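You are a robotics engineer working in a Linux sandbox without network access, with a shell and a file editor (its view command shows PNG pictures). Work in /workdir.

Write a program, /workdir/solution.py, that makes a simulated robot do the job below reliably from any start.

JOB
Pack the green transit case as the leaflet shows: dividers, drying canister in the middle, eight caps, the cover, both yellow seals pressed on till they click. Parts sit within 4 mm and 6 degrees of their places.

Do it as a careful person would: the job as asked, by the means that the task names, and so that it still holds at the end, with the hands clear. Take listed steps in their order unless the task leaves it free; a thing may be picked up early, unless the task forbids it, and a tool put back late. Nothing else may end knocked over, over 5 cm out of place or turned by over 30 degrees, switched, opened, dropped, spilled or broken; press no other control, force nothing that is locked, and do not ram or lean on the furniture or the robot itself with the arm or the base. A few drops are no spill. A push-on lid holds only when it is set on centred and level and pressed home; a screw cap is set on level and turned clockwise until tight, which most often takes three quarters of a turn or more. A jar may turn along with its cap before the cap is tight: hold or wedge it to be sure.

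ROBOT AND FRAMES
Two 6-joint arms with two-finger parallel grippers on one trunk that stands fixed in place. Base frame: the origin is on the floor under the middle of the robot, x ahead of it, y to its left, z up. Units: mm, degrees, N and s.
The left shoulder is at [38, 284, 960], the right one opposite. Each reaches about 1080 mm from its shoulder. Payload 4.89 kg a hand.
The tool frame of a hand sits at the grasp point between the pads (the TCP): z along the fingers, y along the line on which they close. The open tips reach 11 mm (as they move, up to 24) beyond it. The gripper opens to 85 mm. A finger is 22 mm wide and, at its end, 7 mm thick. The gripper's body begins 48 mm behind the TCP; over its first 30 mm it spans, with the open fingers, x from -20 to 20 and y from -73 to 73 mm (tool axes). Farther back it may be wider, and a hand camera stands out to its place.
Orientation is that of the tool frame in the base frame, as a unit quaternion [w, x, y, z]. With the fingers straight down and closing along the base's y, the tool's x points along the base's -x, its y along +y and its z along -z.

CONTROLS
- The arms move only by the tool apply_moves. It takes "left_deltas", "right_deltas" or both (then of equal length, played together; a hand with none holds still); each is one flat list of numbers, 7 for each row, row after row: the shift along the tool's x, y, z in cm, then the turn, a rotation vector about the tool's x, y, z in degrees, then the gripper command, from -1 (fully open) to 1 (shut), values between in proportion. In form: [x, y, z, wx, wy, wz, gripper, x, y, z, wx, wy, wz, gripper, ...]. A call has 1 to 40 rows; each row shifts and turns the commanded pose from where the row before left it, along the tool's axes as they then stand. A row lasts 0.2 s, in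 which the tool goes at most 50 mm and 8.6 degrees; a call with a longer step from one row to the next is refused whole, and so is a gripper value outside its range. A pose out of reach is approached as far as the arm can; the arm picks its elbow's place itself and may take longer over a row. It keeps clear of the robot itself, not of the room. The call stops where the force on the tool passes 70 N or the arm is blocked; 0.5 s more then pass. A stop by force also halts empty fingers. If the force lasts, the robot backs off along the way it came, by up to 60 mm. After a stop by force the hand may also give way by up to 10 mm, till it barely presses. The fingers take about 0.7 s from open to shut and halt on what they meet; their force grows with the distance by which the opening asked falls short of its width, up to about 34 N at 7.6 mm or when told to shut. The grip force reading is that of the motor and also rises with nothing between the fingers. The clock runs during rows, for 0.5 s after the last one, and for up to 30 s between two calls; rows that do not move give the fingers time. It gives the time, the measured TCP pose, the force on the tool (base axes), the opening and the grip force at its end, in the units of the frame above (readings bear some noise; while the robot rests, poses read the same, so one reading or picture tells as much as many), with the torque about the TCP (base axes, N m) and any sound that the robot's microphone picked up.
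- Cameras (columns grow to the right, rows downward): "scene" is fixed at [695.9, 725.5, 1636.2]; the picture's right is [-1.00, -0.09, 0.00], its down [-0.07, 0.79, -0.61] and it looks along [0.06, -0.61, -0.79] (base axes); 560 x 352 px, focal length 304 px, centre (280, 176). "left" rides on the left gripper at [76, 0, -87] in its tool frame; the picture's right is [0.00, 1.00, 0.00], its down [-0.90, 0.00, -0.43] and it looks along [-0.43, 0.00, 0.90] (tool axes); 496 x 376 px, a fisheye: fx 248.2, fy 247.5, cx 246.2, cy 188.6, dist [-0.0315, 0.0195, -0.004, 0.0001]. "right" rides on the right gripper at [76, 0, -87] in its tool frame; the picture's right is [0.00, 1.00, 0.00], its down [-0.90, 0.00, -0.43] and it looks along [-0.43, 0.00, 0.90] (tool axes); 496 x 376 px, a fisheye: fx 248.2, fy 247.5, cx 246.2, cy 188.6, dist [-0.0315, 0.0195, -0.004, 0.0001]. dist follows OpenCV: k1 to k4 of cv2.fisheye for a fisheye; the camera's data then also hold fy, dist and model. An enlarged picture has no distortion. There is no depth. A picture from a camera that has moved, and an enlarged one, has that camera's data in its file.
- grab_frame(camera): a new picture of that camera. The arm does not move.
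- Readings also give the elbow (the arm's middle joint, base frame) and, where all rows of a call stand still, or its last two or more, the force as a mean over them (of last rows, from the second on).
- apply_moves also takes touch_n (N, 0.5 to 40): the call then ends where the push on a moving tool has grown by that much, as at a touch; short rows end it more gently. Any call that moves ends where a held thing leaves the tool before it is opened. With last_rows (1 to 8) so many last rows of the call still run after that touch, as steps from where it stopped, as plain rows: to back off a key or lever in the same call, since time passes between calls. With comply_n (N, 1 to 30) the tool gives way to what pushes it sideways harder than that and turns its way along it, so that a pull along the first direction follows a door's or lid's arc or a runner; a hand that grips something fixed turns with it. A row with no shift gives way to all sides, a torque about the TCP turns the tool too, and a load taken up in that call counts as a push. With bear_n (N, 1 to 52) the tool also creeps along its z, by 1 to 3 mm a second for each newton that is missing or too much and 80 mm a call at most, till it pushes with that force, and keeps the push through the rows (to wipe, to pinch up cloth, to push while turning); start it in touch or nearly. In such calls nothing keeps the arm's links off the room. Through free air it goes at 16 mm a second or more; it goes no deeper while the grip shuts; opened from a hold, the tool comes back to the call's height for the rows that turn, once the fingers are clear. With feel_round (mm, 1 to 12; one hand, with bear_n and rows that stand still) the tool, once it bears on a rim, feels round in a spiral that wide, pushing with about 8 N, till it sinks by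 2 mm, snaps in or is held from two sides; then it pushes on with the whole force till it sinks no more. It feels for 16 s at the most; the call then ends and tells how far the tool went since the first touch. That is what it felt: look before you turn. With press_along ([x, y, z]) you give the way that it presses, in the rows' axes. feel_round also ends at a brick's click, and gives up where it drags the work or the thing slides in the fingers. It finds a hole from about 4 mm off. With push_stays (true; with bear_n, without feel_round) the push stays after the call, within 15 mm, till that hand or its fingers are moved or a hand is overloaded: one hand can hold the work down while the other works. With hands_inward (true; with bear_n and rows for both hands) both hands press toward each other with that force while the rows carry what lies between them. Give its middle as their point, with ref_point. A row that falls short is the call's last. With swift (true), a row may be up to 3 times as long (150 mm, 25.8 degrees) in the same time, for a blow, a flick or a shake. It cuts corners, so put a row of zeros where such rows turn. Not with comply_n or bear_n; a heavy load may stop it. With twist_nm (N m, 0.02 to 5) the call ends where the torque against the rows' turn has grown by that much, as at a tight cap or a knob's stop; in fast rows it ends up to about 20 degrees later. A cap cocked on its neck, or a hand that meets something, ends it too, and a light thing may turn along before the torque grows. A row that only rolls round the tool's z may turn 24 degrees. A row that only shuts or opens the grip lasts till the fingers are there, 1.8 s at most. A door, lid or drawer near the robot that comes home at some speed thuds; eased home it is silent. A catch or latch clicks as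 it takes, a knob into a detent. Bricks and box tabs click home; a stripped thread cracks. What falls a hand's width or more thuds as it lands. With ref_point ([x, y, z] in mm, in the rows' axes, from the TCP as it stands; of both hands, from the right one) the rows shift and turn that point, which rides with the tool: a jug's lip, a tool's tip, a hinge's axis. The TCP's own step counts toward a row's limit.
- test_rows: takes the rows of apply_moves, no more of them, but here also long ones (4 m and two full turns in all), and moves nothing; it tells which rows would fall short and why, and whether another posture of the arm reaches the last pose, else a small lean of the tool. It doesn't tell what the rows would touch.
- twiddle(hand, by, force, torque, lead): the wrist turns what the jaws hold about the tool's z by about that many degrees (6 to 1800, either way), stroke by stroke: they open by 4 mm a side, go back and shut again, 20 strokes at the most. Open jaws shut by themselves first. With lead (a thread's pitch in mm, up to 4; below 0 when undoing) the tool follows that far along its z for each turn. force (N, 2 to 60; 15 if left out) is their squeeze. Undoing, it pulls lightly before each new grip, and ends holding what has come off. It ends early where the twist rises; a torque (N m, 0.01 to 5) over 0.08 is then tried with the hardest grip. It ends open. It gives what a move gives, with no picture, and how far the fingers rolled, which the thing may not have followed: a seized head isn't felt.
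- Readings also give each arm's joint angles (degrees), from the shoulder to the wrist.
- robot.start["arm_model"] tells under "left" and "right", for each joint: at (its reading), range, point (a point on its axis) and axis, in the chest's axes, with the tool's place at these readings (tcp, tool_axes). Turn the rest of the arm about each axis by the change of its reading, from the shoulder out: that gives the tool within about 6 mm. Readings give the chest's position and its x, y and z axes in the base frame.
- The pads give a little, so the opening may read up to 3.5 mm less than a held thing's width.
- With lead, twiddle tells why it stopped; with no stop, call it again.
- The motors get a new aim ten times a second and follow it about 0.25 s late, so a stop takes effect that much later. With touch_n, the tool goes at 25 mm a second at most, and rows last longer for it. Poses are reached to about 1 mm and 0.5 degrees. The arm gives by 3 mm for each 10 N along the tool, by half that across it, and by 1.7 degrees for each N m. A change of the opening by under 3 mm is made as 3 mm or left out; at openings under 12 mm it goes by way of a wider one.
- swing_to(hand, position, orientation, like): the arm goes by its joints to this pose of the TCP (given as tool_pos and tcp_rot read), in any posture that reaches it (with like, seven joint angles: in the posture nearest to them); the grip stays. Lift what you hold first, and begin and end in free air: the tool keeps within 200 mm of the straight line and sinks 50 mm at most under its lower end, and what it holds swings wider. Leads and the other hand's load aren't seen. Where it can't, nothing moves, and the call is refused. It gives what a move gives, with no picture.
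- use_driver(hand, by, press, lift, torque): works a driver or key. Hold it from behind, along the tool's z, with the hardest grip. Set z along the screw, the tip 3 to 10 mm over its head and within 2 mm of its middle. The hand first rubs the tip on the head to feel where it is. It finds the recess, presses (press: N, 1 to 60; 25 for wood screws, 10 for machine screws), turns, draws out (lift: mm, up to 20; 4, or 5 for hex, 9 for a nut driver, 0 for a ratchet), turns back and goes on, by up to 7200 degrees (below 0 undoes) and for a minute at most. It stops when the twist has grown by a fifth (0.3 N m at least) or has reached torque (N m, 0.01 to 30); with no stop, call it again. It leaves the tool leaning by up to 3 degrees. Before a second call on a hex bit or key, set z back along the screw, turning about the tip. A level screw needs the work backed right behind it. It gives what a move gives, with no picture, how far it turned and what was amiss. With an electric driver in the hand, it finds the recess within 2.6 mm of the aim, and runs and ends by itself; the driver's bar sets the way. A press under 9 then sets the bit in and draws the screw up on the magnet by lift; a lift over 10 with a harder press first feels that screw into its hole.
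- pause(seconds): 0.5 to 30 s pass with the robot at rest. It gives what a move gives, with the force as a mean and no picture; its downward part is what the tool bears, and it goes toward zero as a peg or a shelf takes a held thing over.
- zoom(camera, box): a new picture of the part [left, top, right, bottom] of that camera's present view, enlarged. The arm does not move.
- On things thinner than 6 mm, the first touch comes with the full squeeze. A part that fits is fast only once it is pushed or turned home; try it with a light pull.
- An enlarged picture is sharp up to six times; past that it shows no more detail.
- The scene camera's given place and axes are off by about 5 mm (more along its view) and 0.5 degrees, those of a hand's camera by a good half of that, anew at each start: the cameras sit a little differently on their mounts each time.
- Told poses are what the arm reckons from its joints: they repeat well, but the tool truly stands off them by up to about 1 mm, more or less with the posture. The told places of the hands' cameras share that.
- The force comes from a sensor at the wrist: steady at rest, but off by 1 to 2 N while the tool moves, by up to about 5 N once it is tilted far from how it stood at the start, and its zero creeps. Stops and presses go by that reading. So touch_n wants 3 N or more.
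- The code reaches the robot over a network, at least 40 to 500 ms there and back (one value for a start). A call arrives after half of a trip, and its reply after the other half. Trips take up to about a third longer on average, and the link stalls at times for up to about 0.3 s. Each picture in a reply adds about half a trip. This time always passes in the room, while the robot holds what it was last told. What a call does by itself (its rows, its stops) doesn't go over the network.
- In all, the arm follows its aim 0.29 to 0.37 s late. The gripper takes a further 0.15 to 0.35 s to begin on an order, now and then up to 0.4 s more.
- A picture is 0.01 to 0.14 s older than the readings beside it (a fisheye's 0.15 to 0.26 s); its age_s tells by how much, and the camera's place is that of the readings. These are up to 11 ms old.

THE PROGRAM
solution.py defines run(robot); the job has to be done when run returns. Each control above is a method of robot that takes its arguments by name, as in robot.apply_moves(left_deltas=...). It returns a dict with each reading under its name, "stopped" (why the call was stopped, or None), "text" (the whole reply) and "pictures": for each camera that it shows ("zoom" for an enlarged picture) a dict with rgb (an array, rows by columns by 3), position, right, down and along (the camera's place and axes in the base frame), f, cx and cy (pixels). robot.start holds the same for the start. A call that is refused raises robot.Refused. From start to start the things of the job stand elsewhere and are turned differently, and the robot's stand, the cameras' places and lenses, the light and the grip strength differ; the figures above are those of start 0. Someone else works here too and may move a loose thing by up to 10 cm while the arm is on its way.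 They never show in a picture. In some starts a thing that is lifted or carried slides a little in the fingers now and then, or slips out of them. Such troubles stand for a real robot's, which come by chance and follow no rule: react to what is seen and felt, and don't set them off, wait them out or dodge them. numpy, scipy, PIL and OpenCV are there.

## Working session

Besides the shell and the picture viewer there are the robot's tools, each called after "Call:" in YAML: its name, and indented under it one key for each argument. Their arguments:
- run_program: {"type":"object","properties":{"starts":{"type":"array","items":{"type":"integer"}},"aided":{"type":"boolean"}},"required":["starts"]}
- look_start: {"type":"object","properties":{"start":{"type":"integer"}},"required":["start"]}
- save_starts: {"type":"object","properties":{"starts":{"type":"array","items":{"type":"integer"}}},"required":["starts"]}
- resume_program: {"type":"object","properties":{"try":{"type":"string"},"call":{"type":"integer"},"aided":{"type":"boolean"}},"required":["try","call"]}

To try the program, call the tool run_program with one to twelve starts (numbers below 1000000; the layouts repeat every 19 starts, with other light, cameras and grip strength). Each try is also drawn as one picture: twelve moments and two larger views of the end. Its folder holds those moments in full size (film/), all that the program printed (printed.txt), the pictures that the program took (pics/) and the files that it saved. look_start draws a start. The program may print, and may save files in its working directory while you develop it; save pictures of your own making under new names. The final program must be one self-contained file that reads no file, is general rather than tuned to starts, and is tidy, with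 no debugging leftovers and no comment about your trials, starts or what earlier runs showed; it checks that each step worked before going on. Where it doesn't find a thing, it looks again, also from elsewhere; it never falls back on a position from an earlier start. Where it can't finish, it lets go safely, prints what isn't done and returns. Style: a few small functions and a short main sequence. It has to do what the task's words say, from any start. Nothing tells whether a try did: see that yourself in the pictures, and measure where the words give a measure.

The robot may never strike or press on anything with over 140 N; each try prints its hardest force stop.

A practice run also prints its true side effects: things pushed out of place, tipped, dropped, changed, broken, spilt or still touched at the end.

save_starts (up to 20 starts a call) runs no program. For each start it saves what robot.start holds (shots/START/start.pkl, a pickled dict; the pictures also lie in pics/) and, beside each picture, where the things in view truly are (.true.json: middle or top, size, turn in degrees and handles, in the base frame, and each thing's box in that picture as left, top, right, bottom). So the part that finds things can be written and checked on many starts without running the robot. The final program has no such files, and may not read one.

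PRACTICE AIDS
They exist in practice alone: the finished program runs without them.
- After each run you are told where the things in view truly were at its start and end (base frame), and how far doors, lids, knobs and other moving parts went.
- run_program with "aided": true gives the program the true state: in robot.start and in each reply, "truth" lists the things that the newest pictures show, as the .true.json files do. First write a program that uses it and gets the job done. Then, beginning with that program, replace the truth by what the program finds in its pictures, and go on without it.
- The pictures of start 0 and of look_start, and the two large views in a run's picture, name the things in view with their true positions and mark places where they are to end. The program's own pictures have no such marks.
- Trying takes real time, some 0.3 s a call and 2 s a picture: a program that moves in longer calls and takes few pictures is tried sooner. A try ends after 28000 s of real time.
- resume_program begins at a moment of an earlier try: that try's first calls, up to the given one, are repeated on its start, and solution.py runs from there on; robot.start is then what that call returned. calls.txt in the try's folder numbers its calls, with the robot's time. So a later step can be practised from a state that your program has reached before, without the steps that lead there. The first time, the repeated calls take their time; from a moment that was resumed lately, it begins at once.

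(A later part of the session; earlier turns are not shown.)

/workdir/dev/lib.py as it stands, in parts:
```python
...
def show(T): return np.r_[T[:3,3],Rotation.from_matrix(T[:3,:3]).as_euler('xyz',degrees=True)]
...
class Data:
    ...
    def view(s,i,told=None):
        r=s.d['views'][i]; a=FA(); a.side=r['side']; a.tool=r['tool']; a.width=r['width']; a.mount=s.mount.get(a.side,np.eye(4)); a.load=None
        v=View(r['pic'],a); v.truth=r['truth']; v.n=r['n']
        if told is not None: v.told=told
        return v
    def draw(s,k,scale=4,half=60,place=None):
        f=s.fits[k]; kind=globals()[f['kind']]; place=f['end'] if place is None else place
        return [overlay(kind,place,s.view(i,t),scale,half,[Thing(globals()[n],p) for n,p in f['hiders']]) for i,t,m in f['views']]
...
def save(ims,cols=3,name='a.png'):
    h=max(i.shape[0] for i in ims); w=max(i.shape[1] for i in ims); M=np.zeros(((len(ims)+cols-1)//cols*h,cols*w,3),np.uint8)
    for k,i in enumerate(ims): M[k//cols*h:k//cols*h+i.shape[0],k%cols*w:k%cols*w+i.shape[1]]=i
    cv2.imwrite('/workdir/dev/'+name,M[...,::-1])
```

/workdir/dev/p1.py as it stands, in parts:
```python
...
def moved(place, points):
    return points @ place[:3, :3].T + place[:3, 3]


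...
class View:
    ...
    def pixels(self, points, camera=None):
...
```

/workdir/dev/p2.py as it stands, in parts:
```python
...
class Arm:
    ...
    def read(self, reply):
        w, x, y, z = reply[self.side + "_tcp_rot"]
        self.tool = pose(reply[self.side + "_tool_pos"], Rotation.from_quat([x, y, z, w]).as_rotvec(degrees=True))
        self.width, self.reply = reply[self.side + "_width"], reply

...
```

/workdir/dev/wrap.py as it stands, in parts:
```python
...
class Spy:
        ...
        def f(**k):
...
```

Call:
run_program:
  starts: [0,2,3,5,6,8,9,10,11,12,13,14]
  aided: true

```text
start 0: the program ran to its end; ended at 785 s after 341 calls; force stops 0; side effects: none; picture: runs/008_start0/film.png
truly, at the start (base frame, mm): transit case middle [791.0, -23.0, 775.0], turned 77.0 degrees; brown divider middle [658.0, 175.0, 767.0], turned -90.0 degrees; brown divider middle [703.0, 175.0, 767.0], turned -90.0 degrees; white divider middle [748.0, 175.0, 767.0], turned -90.0 degrees; white divider middle [792.0, 175.0, 767.0], turned -90.0 degrees; white-banded cap middle [659.0, -20.0, 779.0], turned 171.0 degrees; white-banded cap middle [631.0, -134.0, 779.0], turned -77.0 degrees; white-banded cap middle [892.0, -448.0, 779.0], turned -19.0 degrees; white-banded cap middle [649.0, -472.0, 779.0], turned 95.0 degrees; white-banded cap middle [846.0, -362.0, 779.0], turned -23.0 degrees; white-banded cap middle [792.0, -272.0, 785.0], turned -90.0 degrees; white-banded cap middle [1006.0, -311.0, 779.0], turned 44.0 degrees; white-banded cap middle [925.0, -245.0, 779.0], turned -126.0 degrees; drying canister middle [659.0, -357.0, 778.0], turned 6.0 degrees; transit case cover middle [735.0, 427.0, 770.0], turned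 106.0 degrees; yellow seal middle [915.0, -134.0, 749.0], turned -173.0 degrees
truly, at the end (base frame, mm): transit case middle [791.0, -23.0, 775.0], turned 77.0 degrees; transit case cover middle [791.0, -24.0, 824.0], turned -103.0 degrees; yellow seal middle [824.0, 186.0, 748.0], turned -67.0 degrees; yellow seal middle [770.0, -113.0, 809.0], turned -22.0 degrees

start 2: the program ran to its end; ended at 986 s after 386 calls; force stops 0; side effects: none; picture: runs/008_start2/film.png
truly, at the start (base frame, mm): transit case middle [856.0, -99.0, 775.0], turned -92.0 degrees; brown divider middle [708.0, 125.0, 767.0], turned -90.0 degrees; brown divider middle [752.0, 125.0, 767.0], turned -90.0 degrees; white divider middle [797.0, 125.0, 767.0], turned -90.0 degrees; white divider middle [842.0, 125.0, 767.0], turned -90.0 degrees; white-banded cap middle [646.0, -283.0, 779.0], turned -32.0 degrees; white-banded cap middle [723.0, -85.0, 779.0], turned 36.0 degrees; white-banded cap middle [852.0, -476.0, 779.0], turned 81.0 degrees; white-banded cap middle [719.0, -509.0, 779.0], turned 112.0 degrees; white-banded cap middle [740.0, -402.0, 779.0], turned -17.0 degrees; white-banded cap middle [994.0, -429.0, 779.0], turned -178.0 degrees; white-banded cap middle [1015.0, -18.0, 779.0], turned -113.0 degrees; white-banded cap middle [907.0, -260.0, 785.0], turned -174.0 degrees; drying canister middle [1017.0, -219.0, 778.0], turned 149.0 degrees; transit case cover middle [844.0, 354.0, 770.0], turned -60.0 degrees; yellow seal middle [911.0, -418.0, 749.0], turned -10.0 degrees
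truly, at the end (base frame, mm): transit case middle [857.0, -99.0, 775.0], turned -92.0 degrees; transit case cover middle [857.0, -99.0, 824.0], turned -92.0 degrees; yellow seal middle [863.0, -184.0, 748.0], turned 27.0 degrees; yellow seal middle [847.0, -11.0, 748.0], turned -16.0 degrees
the cover has shifted in the hand
stuck cover 16.4
the seal is not where it was

start 3: the program ran to its end; ended at 740 s after 341 calls; force stops 0; side effects: none; picture: runs/008_start3/film.png
truly, at the start (base frame, mm): transit case middle [756.0, -79.0, 775.0], turned -79.0 degrees; brown divider middle [657.0, 125.0, 767.0], turned -90.0 degrees; brown divider middle [702.0, 125.0, 767.0], turned -90.0 degrees; white divider middle [747.0, 125.0, 767.0], turned -90.0 degrees; white divider middle [792.0, 125.0, 767.0], turned -90.0 degrees; white-banded cap middle [626.0, -38.0, 779.0], turned 129.0 degrees; white-banded cap middle [612.0, -117.0, 779.0], turned 171.0 degrees; white-banded cap middle [759.0, -427.0, 779.0], turned -128.0 degrees; white-banded cap middle [643.0, -431.0, 779.0], turned 49.0 degrees; white-banded cap middle [928.0, -47.0, 779.0], turned 131.0 degrees; white-banded cap middle [867.0, -429.0, 779.0], turned -83.0 degrees; white-banded cap middle [942.0, -167.0, 779.0], turned 55.0 degrees; white-banded cap middle [855.0, -322.0, 785.0], turned -90.0 degrees; drying canister middle [780.0, -562.0, 778.0], turned -36.0 degrees; transit case cover middle [756.0, 349.0, 770.0], turned 44.0 degrees; yellow seal middle [760.0, -502.0, 749.0], turned -57.0 degrees
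truly, at the end (base frame, mm): transit case middle [756.0, -78.0, 775.0], turned -79.0 degrees; transit case cover middle [757.0, -78.0, 824.0], turned -79.0 degrees; yellow seal middle [802.0, -200.0, 748.0], turned 84.0 degrees; yellow seal middle [640.0, -18.0, 748.0], turned -125.0 degrees; despatch tray middle [760.0, -290.0, 755.0], turned -90.0 degrees
stuck seal 12.0
stuck seal 14.4

start 5: the program ran to its end; ended at 675 s after 302 calls; force stops 0; side effects: none; picture: runs/008_start5/film.png
truly, at the start (base frame, mm): transit case middle [849.0, -86.0, 775.0], turned -83.0 degrees; brown divider middle [707.0, 125.0, 767.0], turned -90.0 degrees; brown divider middle [752.0, 125.0, 767.0], turned -90.0 degrees; white divider middle [797.0, 125.0, 767.0], turned -90.0 degrees; white divider middle [842.0, 125.0, 767.0], turned -90.0 degrees; white-banded cap middle [658.0, -260.0, 779.0], turned 18.0 degrees; white-banded cap middle [714.0, -414.0, 779.0], turned 30.0 degrees; white-banded cap middle [720.0, -33.0, 779.0], turned 62.0 degrees; white-banded cap middle [977.0, -371.0, 779.0], turned 145.0 degrees; white-banded cap middle [842.0, -259.0, 785.0], turned -90.0 degrees; white-banded cap middle [851.0, -421.0, 779.0], turned -75.0 degrees; white-banded cap middle [965.0, -286.0, 779.0], turned 107.0 degrees; white-banded cap middle [984.0, -75.0, 779.0], turned -55.0 degrees; drying canister middle [916.0, -479.0, 778.0], turned -104.0 degrees; transit case cover middle [816.0, 306.0, 770.0], turned -175.0 degrees; yellow seal middle [723.0, 29.0, 749.0], turned 91.0 degrees
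truly, at the end (base frame, mm): transit case middle [849.0, -86.0, 775.0], turned -83.0 degrees; brown divider middle [872.0, -84.0, 769.0], turned -83.0 degrees; brown divider middle [827.0, -88.0, 769.0], turned -83.0 degrees; white divider middle [852.0, -109.0, 769.0], turned -174.0 degrees; white divider middle [847.0, -63.0, 769.0], turned -173.0 degrees; white-banded cap middle [895.0, -79.0, 785.0], turned -126.0 degrees; white-banded cap middle [900.0, -126.0, 785.0], turned 37.0 degrees; white-banded cap middle [845.0, -42.0, 785.0], turned 68.0 degrees; white-banded cap middle [808.0, -137.0, 785.0], turned 152.0 degrees; white-banded cap middle [888.0, -35.0, 785.0], turned -84.0 degrees; white-banded cap middle [855.0, -131.0, 785.0], turned -54.0 degrees; white-banded cap middle [805.0, -90.0, 785.0], turned 129.0 degrees; white-banded cap middle [799.0, -47.0, 785.0], turned -51.0 degrees; drying canister middle [850.0, -85.0, 784.0], turned -68.0 degrees; transit case cover middle [823.0, 363.0, 770.0], turned -173.0 degrees; yellow seal middle [723.0, 29.0, 749.0], turned 91.0 degrees
the cover is not where it was
s
    try: return _ts(self, *a, **k)
                ~~~^^^^^^^^^^^^^^^
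  File "solution.py", line 617, in take_stock
    self.find_case()
    ~~~~~~~~~~~~~~^^
  File "solution.py", line 610, in find_case
    raise Trouble("the case is not to be seen")
<run_path>.Trouble: the case is not to be seen

start 6: the program ran to its end; ended at 718 s after 341 calls; force stops 0; side effects: none; picture: runs/008_start6/film.png
truly, at the start (base frame, mm): transit case middle [806.0, -15.0, 775.0], turned -91.0 degrees; brown divider middle [658.0, 175.0, 767.0], turned -90.0 degrees; brown divider middle [703.0, 175.0, 767.0], turned -90.0 degrees; white divider middle [748.0, 175.0, 767.0], turned -90.0 degrees; white divider middle [793.0, 175.0, 767.0], turned -90.0 degrees; white-banded cap middle [633.0, 65.0, 779.0], turned -64.0 degrees; white-banded cap middle [608.0, -261.0, 779.0], turned 20.0 degrees; white-banded cap middle [975.0, -223.0, 779.0], turned -3.0 degrees; white-banded cap middle [656.0, -90.0, 779.0], turned -23.0 degrees; white-banded cap middle [790.0, -193.0, 785.0], turned -88.0 degrees; white-banded cap middle [955.0, -39.0, 779.0], turned 17.0 degrees; white-banded cap middle [956.0, -169.0, 779.0], turned 175.0 degrees; white-banded cap middle [959.0, -332.0, 779.0], turned -8.0 degrees; drying canister middle [879.0, -435.0, 778.0], turned 46.0 degrees; transit case cover middle [903.0, 343.0, 770.0], turned 91.0 degrees; yellow seal middle [711.0, -436.0, 749.0], turned 100.0 degrees
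truly, at the end (base frame, mm): transit case middle [806.0, -15.0, 775.0], turned -91.0 degrees; transit case cover middle [807.0, -16.0, 824.0], turned 89.0 degrees; yellow seal middle [804.0, -108.0, 807.0], turned 62.0 degrees
stuck seal 12.4
stuck seal 4.6

start 8: the program ran to its end; ended at 854 s after 341 calls; force stops 0; side effects: none; picture: runs/008_start8/film.png
truly, at the start (base frame, mm): transit case middle [768.0, -27.0, 775.0], turned -93.0 degrees; brown divider middle [658.0, 175.0, 767.0], turned -90.0 degrees; brown divider middle [703.0, 175.0, 767.0], turned -90.0 degrees; white divider middle [748.0, 175.0, 767.0], turned -90.0 degrees; white divider middle [792.0, 175.0, 767.0], turned -90.0 degrees; white-banded cap middle [631.0, 65.0, 779.0], turned -1.0 degrees; white-banded cap middle [752.0, -515.0, 779.0], turned 180.0 degrees; white-banded cap middle [626.0, -390.0, 779.0], turned 51.0 degrees; white-banded cap middle [639.0, -126.0, 779.0], turned -125.0 degrees; white-banded cap middle [912.0, -118.0, 779.0], turned -151.0 degrees; white-banded cap middle [845.0, -361.0, 779.0], turned 32.0 degrees; white-banded cap middle [951.0, -26.0, 779.0], turned -2.0 degrees; white-banded cap middle [940.0, -233.0, 779.0], turned -39.0 degrees; drying canister middle [789.0, -425.0, 778.0], turned -105.0 degrees; transit case cover middle [735.0, 365.0, 770.0], turned -86.0 degrees; yellow seal middle [654.0, -39.0, 749.0], turned 75.0 degrees
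truly, at the end (base frame, mm): transit case middle [768.0, -27.0, 775.0], turned -93.0 degrees; transit case cover middle [768.0, -27.0, 824.0], turned 87.0 degrees; yellow seal middle [790.0, 165.0, 764.0], turned -163.0 degrees; yellow seal middle [763.0, -120.0, 809.0], turned 138.0 degrees

start 9: the program ran to its end; ended at 800 s after 341 calls; force stops 0; side effects: none; picture: runs/008_start9/film.png
truly, at the start (base frame, mm): transit case middle [821.0, -98.0, 775.0], turned -88.0 degrees; brown divider middle [658.0, 125.0, 767.0], turned -90.0 degrees; brown divider middle [703.0, 125.0, 767.0], turned -90.0 degrees; white divider middle [748.0, 125.0, 767.0], turned -90.0 degrees; white divider middle [792.0, 125.0, 767.0], turned -90.0 degrees; white-banded cap middle [665.0, -402.0, 779.0], turned -35.0 degrees; white-banded cap middle [698.0, -143.0, 779.0], turned -134.0 degrees; white-banded cap middle [664.0, -548.0, 779.0], turned -133.0 degrees; white-banded cap middle [802.0, -413.0, 779.0], turned 143.0 degrees; white-banded cap middle [808.0, -257.0, 785.0], turned -90.0 degrees; white-banded cap middle [808.0, -320.0, 785.0], turned -90.0 degrees; white-banded cap middle [1036.0, -296.0, 779.0], turned 143.0 degrees; white-banded cap middle [940.0, -433.0, 779.0], turned -142.0 degrees; drying canister middle [873.0, -500.0, 778.0], turned -164.0 degrees; transit case cover middle [809.0, 382.0, 770.0], turned 26.0 degrees; yellow seal middle [813.0, -515.0, 749.0], turned 107.0 degrees
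truly, at the end (base frame, mm): transit case middle [821.0, -98.0, 775.0], turned -88.0 degrees; transit case cover middle [822.0, -99.0, 824.0], turned 92.0 degrees; yellow seal middle [855.0, -236.0, 773.0], turned 96.0 degrees; yellow seal middle [840.0, 41.0, 748.0], turned -91.0 degrees
stuck seal 11.0
stuck seal 15.0

start 10: the program ran to its end; ended at 727 s after 341 calls; force stops 0; side effects: none; picture: runs/008_start10/film.png
truly, at the start (base frame, mm): transit case middle [785.0, -30.0, 775.0], turned -90.0 degrees; brown divider middle [658.0, 175.0, 767.0], turned -90.0 degrees; brown divider middle [703.0, 175.0, 767.0], turned -90.0 degrees; white divider middle [748.0, 175.0, 767.0], turned -90.0 degrees; white divider middle [793.0, 175.0, 767.0], turned -90.0 degrees; white-banded cap middle [699.0, -381.0, 779.0], turned 124.0 degrees; white-banded cap middle [703.0, -489.0, 779.0], turned 45.0 degrees; white-banded cap middle [658.0, -39.0, 779.0], turned -50.0 degrees; white-banded cap middle [790.0, -355.0, 779.0], turned 150.0 degrees; white-banded cap middle [913.0, -115.0, 779.0], turned -139.0 degrees; white-banded cap middle [789.0, -262.0, 785.0], turned -88.0 degrees; white-banded cap middle [931.0, -274.0, 779.0], turned 41.0 degrees; white-banded cap middle [907.0, -14.0, 779.0], turned 93.0 degrees; drying canister middle [922.0, -388.0, 778.0], turned 168.0 degrees; transit case cover middle [816.0, 407.0, 770.0], turned -109.0 degrees; yellow seal middle [597.0, -279.0, 749.0], turned -97.0 degrees
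truly, at the end (base frame, mm): transit case middle [785.0, -30.0, 775.0], turned -90.0 degrees; transit case cover middle [786.0, -30.0, 824.0], turned 90.0 degrees; yellow seal middle [752.0, 59.0, 748.0], turned 112.0 degrees; yellow seal middle [785.0, -123.0, 807.0], turned 113.0 degrees
stuck seal 8.4

start 11: the program ran to its end; ended at 422 s after 154 calls; force stops 0; side effects: none; picture: runs/008_start11/film.png
truly, at the start (base frame, mm): transit case middle [778.0, -142.0, 775.0], turned -94.0 degrees; brown divider middle [658.0, 75.0, 767.0], turned -90.0 degrees; brown divider middle [703.0, 75.0, 767.0], turned -90.0 degrees; white divider middle [748.0, 75.0, 767.0], turned -90.0 degrees; white divider middle [792.0, 75.0, 767.0], turned -90.0 degrees; white-banded cap middle [655.0, -210.0, 779.0], turned -25.0 degrees; white-banded cap middle [641.0, -66.0, 779.0], turned 175.0 degrees; white-banded cap middle [933.0, -14.0, 779.0], turned 113.0 degrees; white-banded cap middle [670.0, -544.0, 779.0], turned -131.0 degrees; white-banded cap middle [943.0, -331.0, 779.0], turned -70.0 degrees; white-banded cap middle [948.0, -557.0, 779.0], turned 150.0 degrees; white-banded cap middle [941.0, -89.0, 779.0], turned -112.0 degrees; white-banded cap middle [946.0, -425.0, 779.0], turned 94.0 degrees; drying canister middle [867.0, -525.0, 778.0], turned 35.0 degrees; transit case cover middle [837.0, 284.0, 770.0], turned -25.0 degrees; yellow seal middle [752.0, -443.0, 749.0], turned -116.0 degrees
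truly, at the end (base frame, mm): transit case middle [778.0, -142.0, 775.0], turned -94.0 degrees; brown divider middle [801.0, -143.0, 769.0], turned -94.0 degrees; brown divider middle [756.0, -140.0, 769.0], turned -94.0 degrees; white divider middle [777.0, -164.0, 769.0], turned 176.0 degrees; white divider middle [780.0, -119.0, 769.0], turned 176.0 degrees; white-banded cap middle [655.0, -210.0, 779.0], turned -17.0 degrees; white-banded cap middle [641.0, -66.0, 779.0], turned 175.0 degrees; white-banded cap middle [933.0, -14.0, 779.0], turned 113.0 degrees; white-banded cap middle [670.0, -544.0, 779.0], turned -131.0 degrees; white-banded cap middle [943.0, -331.0, 779.0], turned -70.0 degrees; white-banded cap middle [948.0, -557.0, 779.0], turned 150.0 degrees; white-banded cap middle [941.0, -89.0, 779.0], turned -112.0 degrees; white-banded cap middle [946.0, -425.0, 779.0], turned 94.0 degrees; drying canister middle [779.0, -142.0, 784.0], turned 75.0 degrees; transit case cover middle [837.0, 284.0, 770.0], turned -25.0 degrees; yellow seal middle [752.0, -443.0, 749.0], turned -116.0 degrees
the right arm was stopped on its way: stopped in row 5 (righ
s
    try: return _ts(self, *a, **k)
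                ~~~^^^^^^^^^^^^^^^
  File "solution.py", line 617, in take_stock
    self.find_case()
    ~~~~~~~~~~~~~~^^
  File "solution.py", line 610, in find_case
    raise Trouble("the case is not to be seen")
<run_path>.Trouble: the case is not to be seen

start 12: the program ran to its end; ended at 734 s after 341 calls; force stops 0; side effects: none; picture: runs/008_start12/film.png
truly, at the start (base frame, mm): transit case middle [817.0, -25.0, 775.0], turned -93.0 degrees; brown divider middle [708.0, 175.0, 767.0], turned -90.0 degrees; brown divider middle [753.0, 175.0, 767.0], turned -90.0 degrees; white divider middle [798.0, 175.0, 767.0], turned -90.0 degrees; white divider middle [843.0, 175.0, 767.0], turned -90.0 degrees; white-banded cap middle [698.0, -109.0, 779.0], turned 116.0 degrees; white-banded cap middle [696.0, -413.0, 779.0], turned 101.0 degrees; white-banded cap middle [687.0, 32.0, 779.0], turned -97.0 degrees; white-banded cap middle [819.0, -409.0, 779.0], turned 65.0 degrees; white-banded cap middle [898.0, -327.0, 779.0], turned -109.0 degrees; white-banded cap middle [960.0, -17.0, 779.0], turned -82.0 degrees; white-banded cap middle [947.0, 75.0, 779.0], turned 74.0 degrees; white-banded cap middle [957.0, -354.0, 779.0], turned -83.0 degrees; drying canister middle [726.0, -520.0, 778.0], turned -12.0 degrees; transit case cover middle [778.0, 402.0, 770.0], turned -166.0 degrees; yellow seal middle [745.0, -351.0, 749.0], turned -42.0 degrees
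truly, at the end (base frame, mm): transit case middle [817.0, -25.0, 775.0], turned -93.0 degrees; transit case cover middle [818.0, -25.0, 824.0], turned 87.0 degrees; yellow seal middle [825.0, 85.0, 748.0], turned -136.0 degrees; yellow seal middle [777.0, -105.0, 748.0], turned -176.0 degrees
stuck brown divider 6.6
stuck seal 8.0

start 13: the program ran to its end; ended at 826 s after 365 calls; force stops 0; side effects: none; picture: runs/008_start13/film.png
truly, at the start (base frame, mm): transit case middle [811.0, -5.0, 775.0], turned -168.0 degrees; brown divider middle [658.0, 175.0, 767.0], turned -90.0 degrees; brown divider middle [703.0, 175.0, 767.0], turned -90.0 degrees; white divider middle [748.0, 175.0, 767.0], turned -90.0 degrees; white divider middle [793.0, 175.0, 767.0], turned -90.0 degrees; white-banded cap middle [651.0, -78.0, 779.0], turned 60.0 degrees; white-banded cap middle [608.0, -208.0, 779.0], turned 110.0 degrees; white-banded cap middle [937.0, -227.0, 779.0], turned 17.0 degrees; white-banded cap middle [932.0, -405.0, 779.0], turned -122.0 degrees; white-banded cap middle [832.0, -437.0, 779.0], turned -162.0 degrees; white-banded cap middle [792.0, -272.0, 785.0], turned -90.0 degrees; white-banded cap middle [906.0, -139.0, 779.0], turned 149.0 degrees; white-banded cap middle [945.0, -319.0, 779.0], turned -176.0 degrees; drying canister middle [661.0, -430.0, 778.0], turned 26.0 degrees; transit case cover middle [794.0, 333.0, 770.0], turned 3.0 degrees; yellow seal middle [753.0, -434.0, 749.0], turned 167.0 degrees
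truly, at the end (base frame, mm): transit case middle [811.0, -5.0, 775.0], turned -168.0 degrees; transit case cover middle [811.0, -6.0, 824.0], turned 12.0 degrees; yellow seal middle [720.0, -25.0, 807.0], turned -165.0 degrees
the seal has shifted in the hand
stuck seal 10.4

start 14: the program ran to its end; ended at 657 s after 306 calls; force stops 0; side effects: none; picture: runs/008_start14/film.png
truly, at the start (base frame, mm): transit case middle [795.0, -102.0, 775.0], turned -14.0 degrees; brown divider middle [708.0, 125.0, 767.0], turned -90.0 degrees; brown divider middle [752.0, 125.0, 767.0], turned -90.0 degrees; white divider middle [797.0, 125.0, 767.0], turned -90.0 degrees; white divider middle [842.0, 125.0, 767.0], turned -90.0 degrees; white-banded cap middle [654.0, -261.0, 779.0], turned 85.0 degrees; white-banded cap middle [680.0, -469.0, 779.0], turned -126.0 degrees; white-banded cap middle [812.0, -413.0, 779.0], turned -134.0 degrees; white-banded cap middle [1032.0, -425.0, 779.0], turned 41.0 degrees; white-banded cap middle [842.0, -258.0, 785.0], turned -90.0 degrees; white-banded cap middle [936.0, -417.0, 779.0], turned 12.0 degrees; white-banded cap middle [1002.0, -256.0, 779.0], turned 163.0 degrees; white-banded cap middle [1042.0, -347.0, 779.0], turned 155.0 degrees; drying canister middle [758.0, -510.0, 778.0], turned 68.0 degrees; transit case cover middle [799.0, 324.0, 770.0], turned 163.0 degrees; yellow seal middle [872.0, -416.0, 749.0], turned 26.0 degrees
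truly, at the end (base frame, mm): transit case middle [795.0, -102.0, 775.0], turned -14.0 degrees; brown divider middle [800.0, -80.0, 769.0], turned 165.0 degrees; brown divider middle [789.0, -124.0, 769.0], turned -14.0 degrees; white divider middle [773.0, -97.0, 769.0], turned -104.0 degrees; white divider middle [816.0, -108.0, 769.0], turned 76.0 degrees; white-banded cap middle [752.0, -92.0, 785.0], turned 88.0 degrees; white-banded cap middle [837.0, -114.0, 785.0], turned -94.0 degrees; white-banded cap middle [782.0, -147.0, 785.0], turned -103.0 degrees; white-banded cap middle [848.0, -72.0, 785.0], turned 58.0 degrees; white-banded cap middle [739.0, -135.0, 785.0], turned -75.0 degrees; white-banded cap middle [805.0, -58.0, 785.0], turned 41.0 degrees; white-banded cap middle [763.0, -47.0, 785.0], turned 179.0 degrees; white-banded cap middle [826.0, -157.0, 785.0], turned 171.0 degrees; drying canister middle [796.0, -103.0, 784.0], turned 129.0 degrees; transit case cover middle [798.0, 320.0, 770.0], turned 165.0 degrees; yellow seal middle [872.0, -416.0, 749.0], turned 26.0 degrees
the left arm was stopped on its way: stopped in row 5 (left 
s
    try: return _ts(self, *a, **k)
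                ~~~^^^^^^^^^^^^^^^
  File "solution.py", line 617, in take_stock
    self.find_case()
    ~~~~~~~~~~~~~~^^
  File "solution.py", line 610, in find_case
    raise Trouble("the case is not to be seen")
<run_path>.Trouble: the case is not to be seen
```

```bash
cd /workdir; for s in 0 3 6 10; do echo "== $s"; sed -n '/PLAN seal/,$p' runs/008_start$s/log.txt | grep -v "touch_n': 6\|closed case" | grep "PLAN\|touch\|bear\|grip 28\|TROUBLE\|seal \[[0-9]*, " | cut -c1-260; done
```

```text
== 0
299 t689 PLAN seal [ 915.  -134.5  740. ] right tilt 8 roll -5 -54 to [813.9  69.  795. ]
311 t719   fit#205 seal [129, 130] q0.83 d [-0.5 -0.1  0.8 -0.   0.3  0. ] yaw76.5 err [ 0.1 -2.   0.8] yaw -111.0 tilt 0
314 t723   fit#209 seal [131, 132] q0.83 d [-0.3 -0.  -0.  -0.   0.2  0. ] yaw76.7 err [-0.3 -2.2  0.9] yaw -111.0 tilt 0
315 t726     r {'touch_n': 5} [814.7  69.6 840.1] F [0.3 0.4 1.1] M [-0.06, 0.04, 0.01] w 16.6 stopped in row 9 (right hand): the force on the tool changed by as muc 
316 t730     r {'bear_n': 28, 'press_along': [0.15667574250743174, 0.0031337148319502267, 0.9876451242936891]} [815.8  74.2 823.2] F [ 2.  11.3 22.5] M [-0.01, 0.18, -0.05] w 16.3  
317 t732   grip 28.5 w 28.5 F [0.3 0.7 0.6] held z 794.1
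319 t734 PLAN seal [ 782.1 -425.3  740. ] right tilt 0 roll 4 -63 to [ 769.9 -115.3  795. ]
331 t761   fit#216 seal [137, 138] q0.83 d [-0.8 -0.3  2.1 -0.1  1.   0. ] yaw76.4 err [ -54.1 -301.7  126.8] yaw -67.0 tilt 87
334 t765   fit#220 seal [139, 140] q0.80 d [-0.8 -0.4  0.3 -0.1  0.2  0. ] yaw76.4 err [ -54.5 -302.1   82.3] yaw -67.0 tilt 87
335 t768     r {'touch_n': 5} [ 769.5 -114.2  836. ] F [-0.3 -0.4 -0.7] M [-0.01, 0.01, -0.01] w 16.6 stopped in row 9 (right hand): the force on the tool changed by as muc 
336 t772     r {'bear_n': 28, 'press_along': [0.029341213697503338, -0.004851507640023702, 0.9995576802027868]} [ 770.  -113.6  822. ] F [-7.4 -2.3 27.8] M [-0.15, 0.16, 0.02] w 16.6  
337 t775   grip 28.5 w 28.8 F [ 0.  -0.2  0.2] held z 796.3
== 3
299 t641 PLAN seal [ 920.9 -434.5  740. ] right tilt 0 roll 5 -78 to [738.2  14.  795. ]
311 t672   fit#205 seal [129, 130] q0.43 d [-1.2 -0.3 -1.4 -0.1  0.   0. ] yaw100.8 err [-21.6 514.9 122.6] yaw -57.0 tilt 0
314 t675   fit#209 seal [131, 132] q0.43 d [ 0.8 -0.3  0.2 -0.1 -0.4  0. ] yaw101.2 err [-20.4 518.4  81.4] yaw -57.0 tilt 0
315 t679     r {'touch_n': 5} [739.3  16.6 837.5] F [-0.3  0.2  0.5] M [0.01, -0.02, 0.0] w 16.8 stopped in row 11 (right hand): the force on the tool changed by as mu 
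316 t682     r {'bear_n': 28, 'press_along': [-0.009158377704542572, -0.008011829654574648, 0.9999259646110839]} [739.7  17.3 836.3] F [-5.2 -0.8 28.3] M [-0.14, 0.21, -0.02] w 16.8  
317 t684   grip 28.5 w 28.4 F [-0.3  0.1  0.3] held z 807.0
319 t686 PLAN seal [ 762.4 -500.9  740. ] right tilt 0 roll 58 88 to [ 776.1 -170.8  795. ]
331 t716   fit#216 seal [137, 138] q0.62 d [-1.3 -0.1  1.5 -0.   1.3 -0. ] yaw-78.8 err [0.2 3.1 1.8] yaw -60.0 tilt 1
334 t720   fit#220 seal [139, 140] q0.48 d [ 1.  -0.2 -0.5 -0.1 -0.7  0. ] yaw-78.8 err [0.1 1.4 0.5] yaw -60.0 tilt 2
335 t722     r {'touch_n': 5} [ 774.8 -172.7  839.7] F [-0.1  0.   0.8] M [0.04, 0.01, 0.0] w 16.8 stopped in row 8 (right hand): the force on the tool changed by as muc 
336 t726     r {'bear_n': 28, 'press_along': [0.015859393910296782, 0.012826744923413633, 0.9997919554784728]} [ 775.9 -174.3  837.3] F [-5.4 -7.7 27.3] M [-0.02, 0.22, 0.03] w 16.8  
337 t728   grip 28.5 w 28.4 F [0.  0.  0.3] held z 809.2
== 6
299 t626 PLAN seal [ 712.4 -435.   740. ] right tilt 0 roll 2 -64 to [808.4  79.3 795. ]
311 t655   fit#205 seal [129, 130] q0.59 d [-0.7 -0.4 -0.5 -0.1  0.4  0. ] yaw88.6 err [-0.9 -1.6 -0.5] yaw -156.0 tilt 1
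314 t659   fit#209 seal [131, 132] q0.80 d [-1.3 -0.4  1.5 -0.1  1.5  0. ] yaw88.6 err [-0.5 -2.8  0.9] yaw -156.0 tilt 1
315 t661     r {'touch_n': 5} [808.3  80.1 839.6] F [0.2 0.3 0.9] M [-0.07, 0.05, 0.03] w 16.8 stopped in row 8 (right hand): the force on the tool changed by as muc 
316 t665     r {'bear_n': 28, 'press_along': [0.03250255254339339, -0.007162121756069706, 0.9994459905818401]} [808.2  84.  834.7] F [-1.3  6.9 27.6] M [-0.05, 0.15, -0.01] w 16.8  
317 t667   grip 28.5 w 28.5 F [0.8 0.1 1. ] held z 807.4
319 t669 PLAN seal [ 783.5 -486.   740. ] right tilt 0 roll -1 -76 to [ 805.  -111.3  795. ]
331 t695   fit#216 seal [137, 138] q0.77 d [-2.  -0.1  1.6 -0.   1.6 -0. ] yaw88.6 err [ -16.8 -200.5  127.6] yaw 127.0 tilt 0
334 t698   fit#220 seal [139, 140] q0.71 d [-0.9 -0.2  0.2 -0.   0.4  0. ] yaw89.2 err [ -18.4 -198.    81.4] yaw 127.0 tilt 0
335 t701     r {'touch_n': 5} [ 803.6 -110.1  831.9] F [-0.1 -0.1  0.2] M [-0.06, 0.04, 0.02] w 16.8 stopped in row 10 (right hand): the force on the tool changed by as mu 
336 t705     r {'bear_n': 28, 'press_along': [0.03680883444023879, 0.00827528832520465, 0.9992880612267349]} [ 803.5 -109.9  825.4] F [-7.5 -2.2 28.1] M [-0.12, 0.25, 0.02] w 16.5  ['heard: snap']
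337 t707   grip 28.5 w 28.5 F [0.2 0.3 0.5] held z 799.7
== 10
299 t632 PLAN seal [ 595.3 -277.7  740. ] right tilt -15 roll -12 -75 to [785.4  65.  795. ]
311 t665   fit#205 seal [129, 130] q0.58 d [ 0.3 -0.   0.4 -0.   0.3  0. ] yaw105.0 err [ 0.5 -0.7  0.9] yaw -7.0 tilt 0
314 t668   fit#209 seal [131, 132] q0.48 d [ 0.3 -0.1 -0.1 -0.  -0.2 -0. ] yaw104.9 err [ 0.7 -1.1  0.3] yaw -7.0 tilt 0
315 t671     r {'touch_n': 5} [783.9  68.3 841.6] F [-0.8  0.3 -0.2] M [-0.06, -0.12, 0.04] w 16.8 stopped in row 8 (right hand): the force on the tool changed by as muc 
316 t673     r {'bear_n': 28, 'press_along': [-0.25896093636722706, 0.0010779622713207454, 0.9658871939482121]} [782.6  73.3 833.5] F [-6.8  8.5 18.1] M [-0.06, -0.01, 0.0] w 16.8  ["right hand out of reach, approached as far as the arm can: row 6 (row 6: the 
317 t674   grip 28.5 w 28.4 F [-1.2  0.1 -0.8] held z 803.3
319 t676 PLAN seal [ 792.8 -459.9  740. ] right tilt 0 roll 1 -77 to [ 784.4 -124.8  795. ]
331 t705   fit#216 seal [137, 138] q0.67 d [-0.8  0.   2.1  0.   0.8 -0. ] yaw89.6 err [  32.1 -185.2  129.4] yaw 112.0 tilt 90
334 t708   fit#220 seal [139, 140] q0.67 d [-0.9  0.2  1.1  0.   0.5 -0. ] yaw90.1 err [  33.  -184.7   83.5] yaw 112.0 tilt 90
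335 t711     r {'touch_n': 5} [ 785.8 -124.4  836.8] F [-1.3  0.   0.9] M [-0.13, -0.11, 0.03] w 16.8 stopped in row 7 (right hand): the force on the tool changed by as muc 
336 t714     r {'bear_n': 28, 'press_along': [0.022623846053828965, -0.002860486282668228, 0.9997399557924845]} [ 785.2 -123.3  822.5] F [-9.6 -1.5 28. ] M [-0.09, 0.14, 0.06] w 16.5  ['heard: snap']
337 t717   grip 28.5 w 28.4 F [-0.3  0.4 -0.6] held z 797.7
```

```bash
cd /workdir; for s in 2 5 11 13 14; do echo "== $s"; grep -B5 TROUBLE runs/008_start$s/log.txt | cut -c1-250 | head -16; done
```

```text
== 2
293 t737     l {'touch_n': 6} [858.7 -84.4 884.6] F [ 1.3  0.4 -2.1] M [0.07, 0.12, -0.06] w 16.0  
295 t737   fit#196 cover [123] q0.09 d [ 2.2  0.1  0.9 -0.1 -2.4 -0.1] yaw-92.9 err [0.9 4.4 1.3] yaw -93.0 tilt 2
295 t737   fit#197 cover [124] q0.55 d [ 4.3 -0.2 -1.7  0.  -0.8  0.3] yaw-92.6 err [ 0.4  1.4 -1.2] yaw -93.0 tilt 2
295 t737   fit#198 cover [123, 124] q0.24 d [ 2.3  0.1  1.  -0.  -2.6 -0.1] yaw-92.9 err [0.9 4.3 1.4] yaw -93.0 tilt 2
295 t737   fit#199 case [123, 124] q0.60 d [-4.  -1.   0.   0.   0.   1.5] yaw88.9 err [2.8 4.3 0. ] yaw -92.0 tilt 0
295 t737 TROUBLE the cover has shifted in the hand
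--
341 t867   grip 28.5 w 28.0 F [0.6 0.5 0.4] held z 795.3
343 t869 PLAN seal [ 910.4 -416.   740. ] right tilt 0 roll 6 -82 to [ 853.3 -193.2  795. ]
346 t881   fit#233 seal [144] q0.86 d [-0.5 -0.6  0.   0.   0.  -0. ] yaw-15.0 err [-1.2  1.5  0. ] yaw -10.0 tilt 0
347 t887     r {'touch_n': 6} [ 910.  -416.7  796.9] F [ 0.3  0.1 -0.2] M [0.01, 0.04, 0.0] w 39.2  
348 t887   fit#234 seal [145] q0.00 d [ 0.  0.  0.  0.  0. -0.] yaw-15.0 err [-47.2  77.5   0. ] yaw 8.0 tilt 0
348 t887 TROUBLE the seal is not where it was
== 5
278 t624   grip 26.5 w 26.0 F [-0.3  0.9 -0.2] held z 744.9
280 t625 PLAN cover [815.8 304.9 740. ] left tilt 29 roll -4 63 to [848.8 -86.7 792. ]
283 t636   fit#189 cover [118] q0.93 d [-0.2  0.6  0.   0.   0.  -0.1] yaw4.8 err [-0.5 -0.5 -0.6] yaw -175.0 tilt 0
284 t640     l {'touch_n': 6} [794.9 303.5 830.4] F [ 3.  -2.3  1.1] M [0.3, 0.4, 0.17] w 38.0  
285 t640   fit#190 cover [119] q0.04 d [-1.3 -5.3  0.   0.   0.  -1.9] yaw3.0 err [ -8.3 -62.9  -0.6] yaw -173.0 tilt 0
285 t640 TROUBLE the cover is not where it was
286 t642   grip 40 w 40.0 F [-0.1  0.7 -0.1] 
287 t644   grip 40 w 40.8 F [ 3.1 -2.3  1.1] 
302 t675 TROUBLE the case is not to be seen
== 11
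133 t373   fit#102 cap [55] q0.58 d [-0.3 -0.1  0.   0.   0.   0. ] yaw-30.0 err [-0.5  0.6 -0.2] yaw -25.0 tilt 0
134 t376     r {'touch_n': 6} [ 654.4 -209.1  827.8] F [-0.5 -0.3  0.5] M [0.02, -0.08, 0.01] w 36.4  
135 t376   fit#103 cap [56] q0.52 d [ 0. -0.  0.  0.  0.  0.] yaw-30.0 err [-0.5  0.6 -0.2] yaw -25.0 tilt 0
136 t379   grip 0 w 14.8 F [-0.3 -0.2  0.4] 
137 t381     r {} [ 676.  -179.6  952.5] F [-0.1 -0.1 -0.2] M [-0.01, -0.02, 0.01] w 0.0 stopped in row 5 (right hand): the held thing left the tool; the comma ['stopped in row 5 (right hand): the held thing left the tool; the commanded pose is now t
137 t381 TROUBLE the right arm was stopped on its way: stopped in row 5 (right hand): the held thing left the tool; the commanded pose is now the measured one
138 t383   grip 40 w 40.0 F [-0.1 -0.4 -0.2] 
140 t389   grip 85 w 85.2 F [-0.2  0.6  0.6] 
154 t422 TROUBLE the case is not to be seen
== 13
312 t706     r {'touch_n': 6} [902.3  14.5 851.8] F [-0.5  0.5  1.3] M [-0.07, -0.05, -0.04] w 16.8  
314 t706   fit#207 closed case [131] q0.61 d [ 0.4 -0.5  0.   0.   0.  -0.1] yaw11.9 err [1.5 0.1 0. ] yaw -168.0 tilt 0
314 t706   fit#208 closed case [132] q0.88 d [-1.  -0.1  1.5 -0.1  0.1  0.2] yaw12.2 err [0.1 0.3 0. ] yaw -168.0 tilt 0
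314 t706   fit#209 seal [131, 132] q0.23 d [ 0.1 -0.   0.2 -0.   0.   0. ] yaw12.0 err [152.4 449.2  80.8] yaw 167.0 tilt 0
314 t706   fit#210 closed case [131, 132] q0.71 d [ 0.4 -0.5  0.   0.   0.  -0.1] yaw11.9 err [1.5 0.1 0. ] yaw -168.0 tilt 0
314 t706 TROUBLE the seal has shifted in the hand
== 14
285 t618   fit#190 cover [119] q0.88 d [ 0.4  0.3  0.   0.   0.  -0. ] yaw-17.3 err [ 0.6  0.3 -0.6] yaw 163.0 tilt 0
286 t621     l {'touch_n': 6} [797.2 325.2 805.3] F [0.2 0.7 0.2] M [-0.06, 0.04, 0.01] w 38.0  
287 t621   fit#191 cover [120] q0.88 d [-0.2  0.2  0.   0.   0.   0.1] yaw-17.2 err [ 0.4  0.5 -0.6] yaw 163.0 tilt 0
288 t623   grip 0 w 16.0 F [0.5 0.6 1. ] 
289 t624     l {} [797.2 277.7 930.2] F [-0.1  0.8  0.5] M [-0.09, 0.02, 0.0] w 0.0 stopped in row 5 (left hand): the held thing left the tool; the comman ['stopped in row 5 (left hand): the held thing left the tool; the commanded pose is now the mea
289 t624 TROUBLE the left arm was stopped on its way: stopped in row 5 (left hand): the held thing left the tool; the commanded pose is now the measured one
290 t626   grip 40 w 40.0 F [ 0.7 -1.  -0.9] 
291 t627   grip 40 w 40.0 F [0.3 0.2 0.1] 
306 t657 TROUBLE the case is not to be seen
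```

```bash
cd /workdir/dev; grep -h -A14 "PLAN cover" ../runs/008_start{0,3,6,8,9,10,12}/log.txt | grep "grip 0" | head -0; for s in 0 3 6 8 9 10 12 13; do sed -n '/PLAN cover/,/PLAN seal/p' ../runs/008_start$s/log.txt | grep "PLAN cover\|touch_n': 5\|grip 28 " | cut -c1-130; done; python3 - <<'E'
exec(open('/workdir/dev/lib.py').read())
D=Data('008_start6')
ims=[]
for i in (129,130,131,132,133,141):
    v=D.view(i); f=D.fits[210]; p=moved(f['end'],np.array([93.,0,62])); q=moved(f['end'],np.array([-93.,0,62]))
    p=max((p,q),key=lambda a:a[1]) if i<141 else min((p,q),key=lambda a:a[1])
    c=v.pixels(p).round().astype(int)-45
    im=cv2.warpAffine(v.lens['rgb'],np.array([[5,0,-c[0]*5],[0,5,-c[1]*5]],float),(450,450),flags=cv2.INTER_CUBIC); ims.append(np.clip(255*(im/255.)**0.7,0,255).astype(np.uint8))
save(ims)
E
```

```text
280 t642 PLAN cover [736.4 425.9 740. ] left tilt 0 roll -94 81 to [791.2 -23.3 792. ]
296 t686     l {'touch_n': 5} [791.5 -23.4 857.8] F [-0.9 -0.4 -1.3] M [0.12, -0.06, 0.02] w 16.0 stopped in row 19 (left hand): t
297 t687   grip 28 w 28.5 F [-0.7  0.4  0.7] held z 794.0
280 t600 PLAN cover [756.  346.7 740. ] left tilt 0 roll -39 52 to [756.2 -78.8 792. ]
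296 t639     l {'touch_n': 5} [756.2 -78.  857.9] F [ 0.   0.  -2.3] M [0.01, -0.02, 0.0] w 15.9 stopped in row 18 (left hand): th
297 t640   grip 28 w 28.4 F [ 0.  -0.1  0.1] held z 794.1
280 t590 PLAN cover [903.8 341.9 740. ] left tilt 15 roll 98 74 to [805.7 -15.8 792. ]
296 t623     l {'touch_n': 5} [806.8 -13.1 860. ] F [ 0.5  0.3 -2.5] M [-0.06, 0.1, -0.04] w 16.0 stopped in row 19 (left hand): t
297 t624   grip 28 w 28.5 F [ 0.8  0.  -0.2] held z 793.6
280 t697 PLAN cover [735.2 363.9 740. ] left tilt 0 roll -87 70 to [767.7 -27.7 792. ]
296 t744     l {'touch_n': 5} [768.4 -25.1 858.1] F [-0.4  0.2 -2.1] M [-0.04, -0.02, 0.0] w 16.0 stopped in row 19 (left hand): t
297 t745   grip 28 w 28.3 F [0.  0.4 0.1] held z 793.8
280 t652 PLAN cover [809.3 381.9 740. ] left tilt -22 roll -16 -113 to [821.2 -97.7 792. ]
296 t694     l {'touch_n': 5} [822.2 -93.  859.9] F [-0.5  0.2 -2.4] M [0.02, -0.08, 0.04] w 16.1 stopped in row 19 (left hand): t
297 t695   grip 28 w 28.3 F [-0.6 -0.3  0.1] held z 794.1
280 t591 PLAN cover [815.4 406.6 740. ] left tilt 0 roll -62 67 to [784.6 -30.2 792. ]
296 t630     l {'touch_n': 5} [785.7 -30.5 858.6] F [ 0.5  0.2 -1.3] M [0.04, 0.29, 0.04] w 15.9 stopped in row 19 (left hand): th
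297 t631   grip 28 w 28.4 F [0.9 0.3 0.8] held z 793.8
280 t600 PLAN cover [778.1 400.2 740. ] left tilt 8 roll -5 74 to [817.  -26.3 792. ]
296 t637     l {'touch_n': 5} [818.  -22.4 859. ] F [ 1.2 -0.3 -1.9] M [-0.03, 0.09, -0.02] w 16.1 stopped in row 19 (left hand): 
297 t639   grip 28 w 28.3 F [ 0.8 -0.5 -0.2] held z 794.0
280 t632 PLAN cover [794.1 333.5 740. ] left tilt 0 roll 1 -33 to [810.3  -4.7 792. ]
296 t669     l {'touch_n': 5} [810.   -5.8 858.1] F [-0.4  0.2 -1.9] M [0.04, 0.06, 0.01] w 15.9 stopped in row 19 (left hand): th
297 t670   grip 28 w 28.4 F [-0.1 -0.2  0. ] held z 793.6
```

View /workdir/dev/a.png

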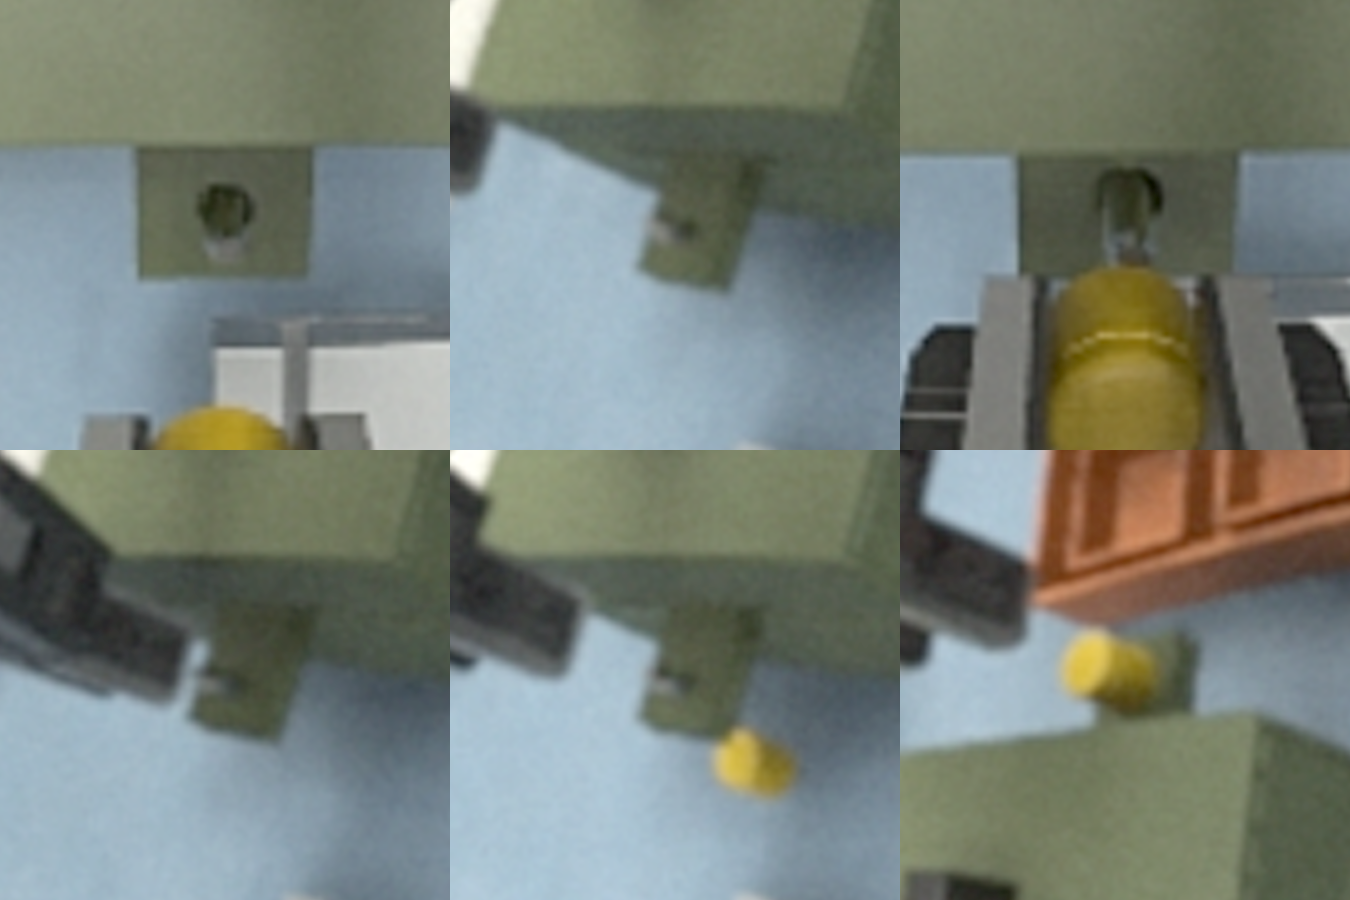

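```bash
cd /workdir; ls -l --time-style=full-iso runs/008_start*/log.txt | awk '{print $7,$9}' | cut -c1-8,19-; grep -h "out of reach" runs/008_*/log.txt | cut -c130-600; cd dev; python3 - <<'E'
exec(open('/workdir/dev/lib.py').read())
D=Data('008_start2')
ims=[]
for k in (192,193,196,197):
    f=D.fits[k]; print(k,f['kind'],f['q'],show(np.linalg.inv(f['start'])@f['end']))
    ims+=D.draw(k,1,240)
E2=Data('008_start13'); ims+=E2.draw(209,6,40)
save(ims)
E
```

```text
22:20:06 runs/008_start0/log.txt
22:19:37 runs/008_start10/log.txt
22:09:33 runs/008_start11/log.txt
22:19:03 runs/008_start12/log.txt
22:21:31 runs/008_start13/log.txt
22:17:11 runs/008_start14/log.txt
22:25:24 runs/008_start2/log.txt
22:20:13 runs/008_start3/log.txt
22:18:13 runs/008_start5/log.txt
22:19:55 runs/008_start6/log.txt
22:22:03 runs/008_start8/log.txt
22:21:06 runs/008_start9/log.txt
r as the arm can: row 23 (row 23: the arm would meet the other arm; short by 5.0 mm and 1.0 degrees)']
5] F [-6.8  8.5 18.1] M [-0.06, -0.01, 0.0] w 16.8  ["right hand out of reach, approached as far as the arm can: row 6 (row 6: the arm would meet the robot's body; short by 0.0 mm and 0.0 degrees)"]
192 COVER 0.05758157389635317 [-5.88  0.33  1.67  0.09  1.49 -0.22]
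193 COVER 0.73046875 [-1.13  0.23 -0.13  0.09  0.42 -0.04]
196 COVER 0.0851063829787234 [ 2.23  0.07  0.9  -0.06 -2.44 -0.06]
197 COVER 0.5454545454545454 [ 4.33 -0.24 -1.67  0.01 -0.81  0.27]
```

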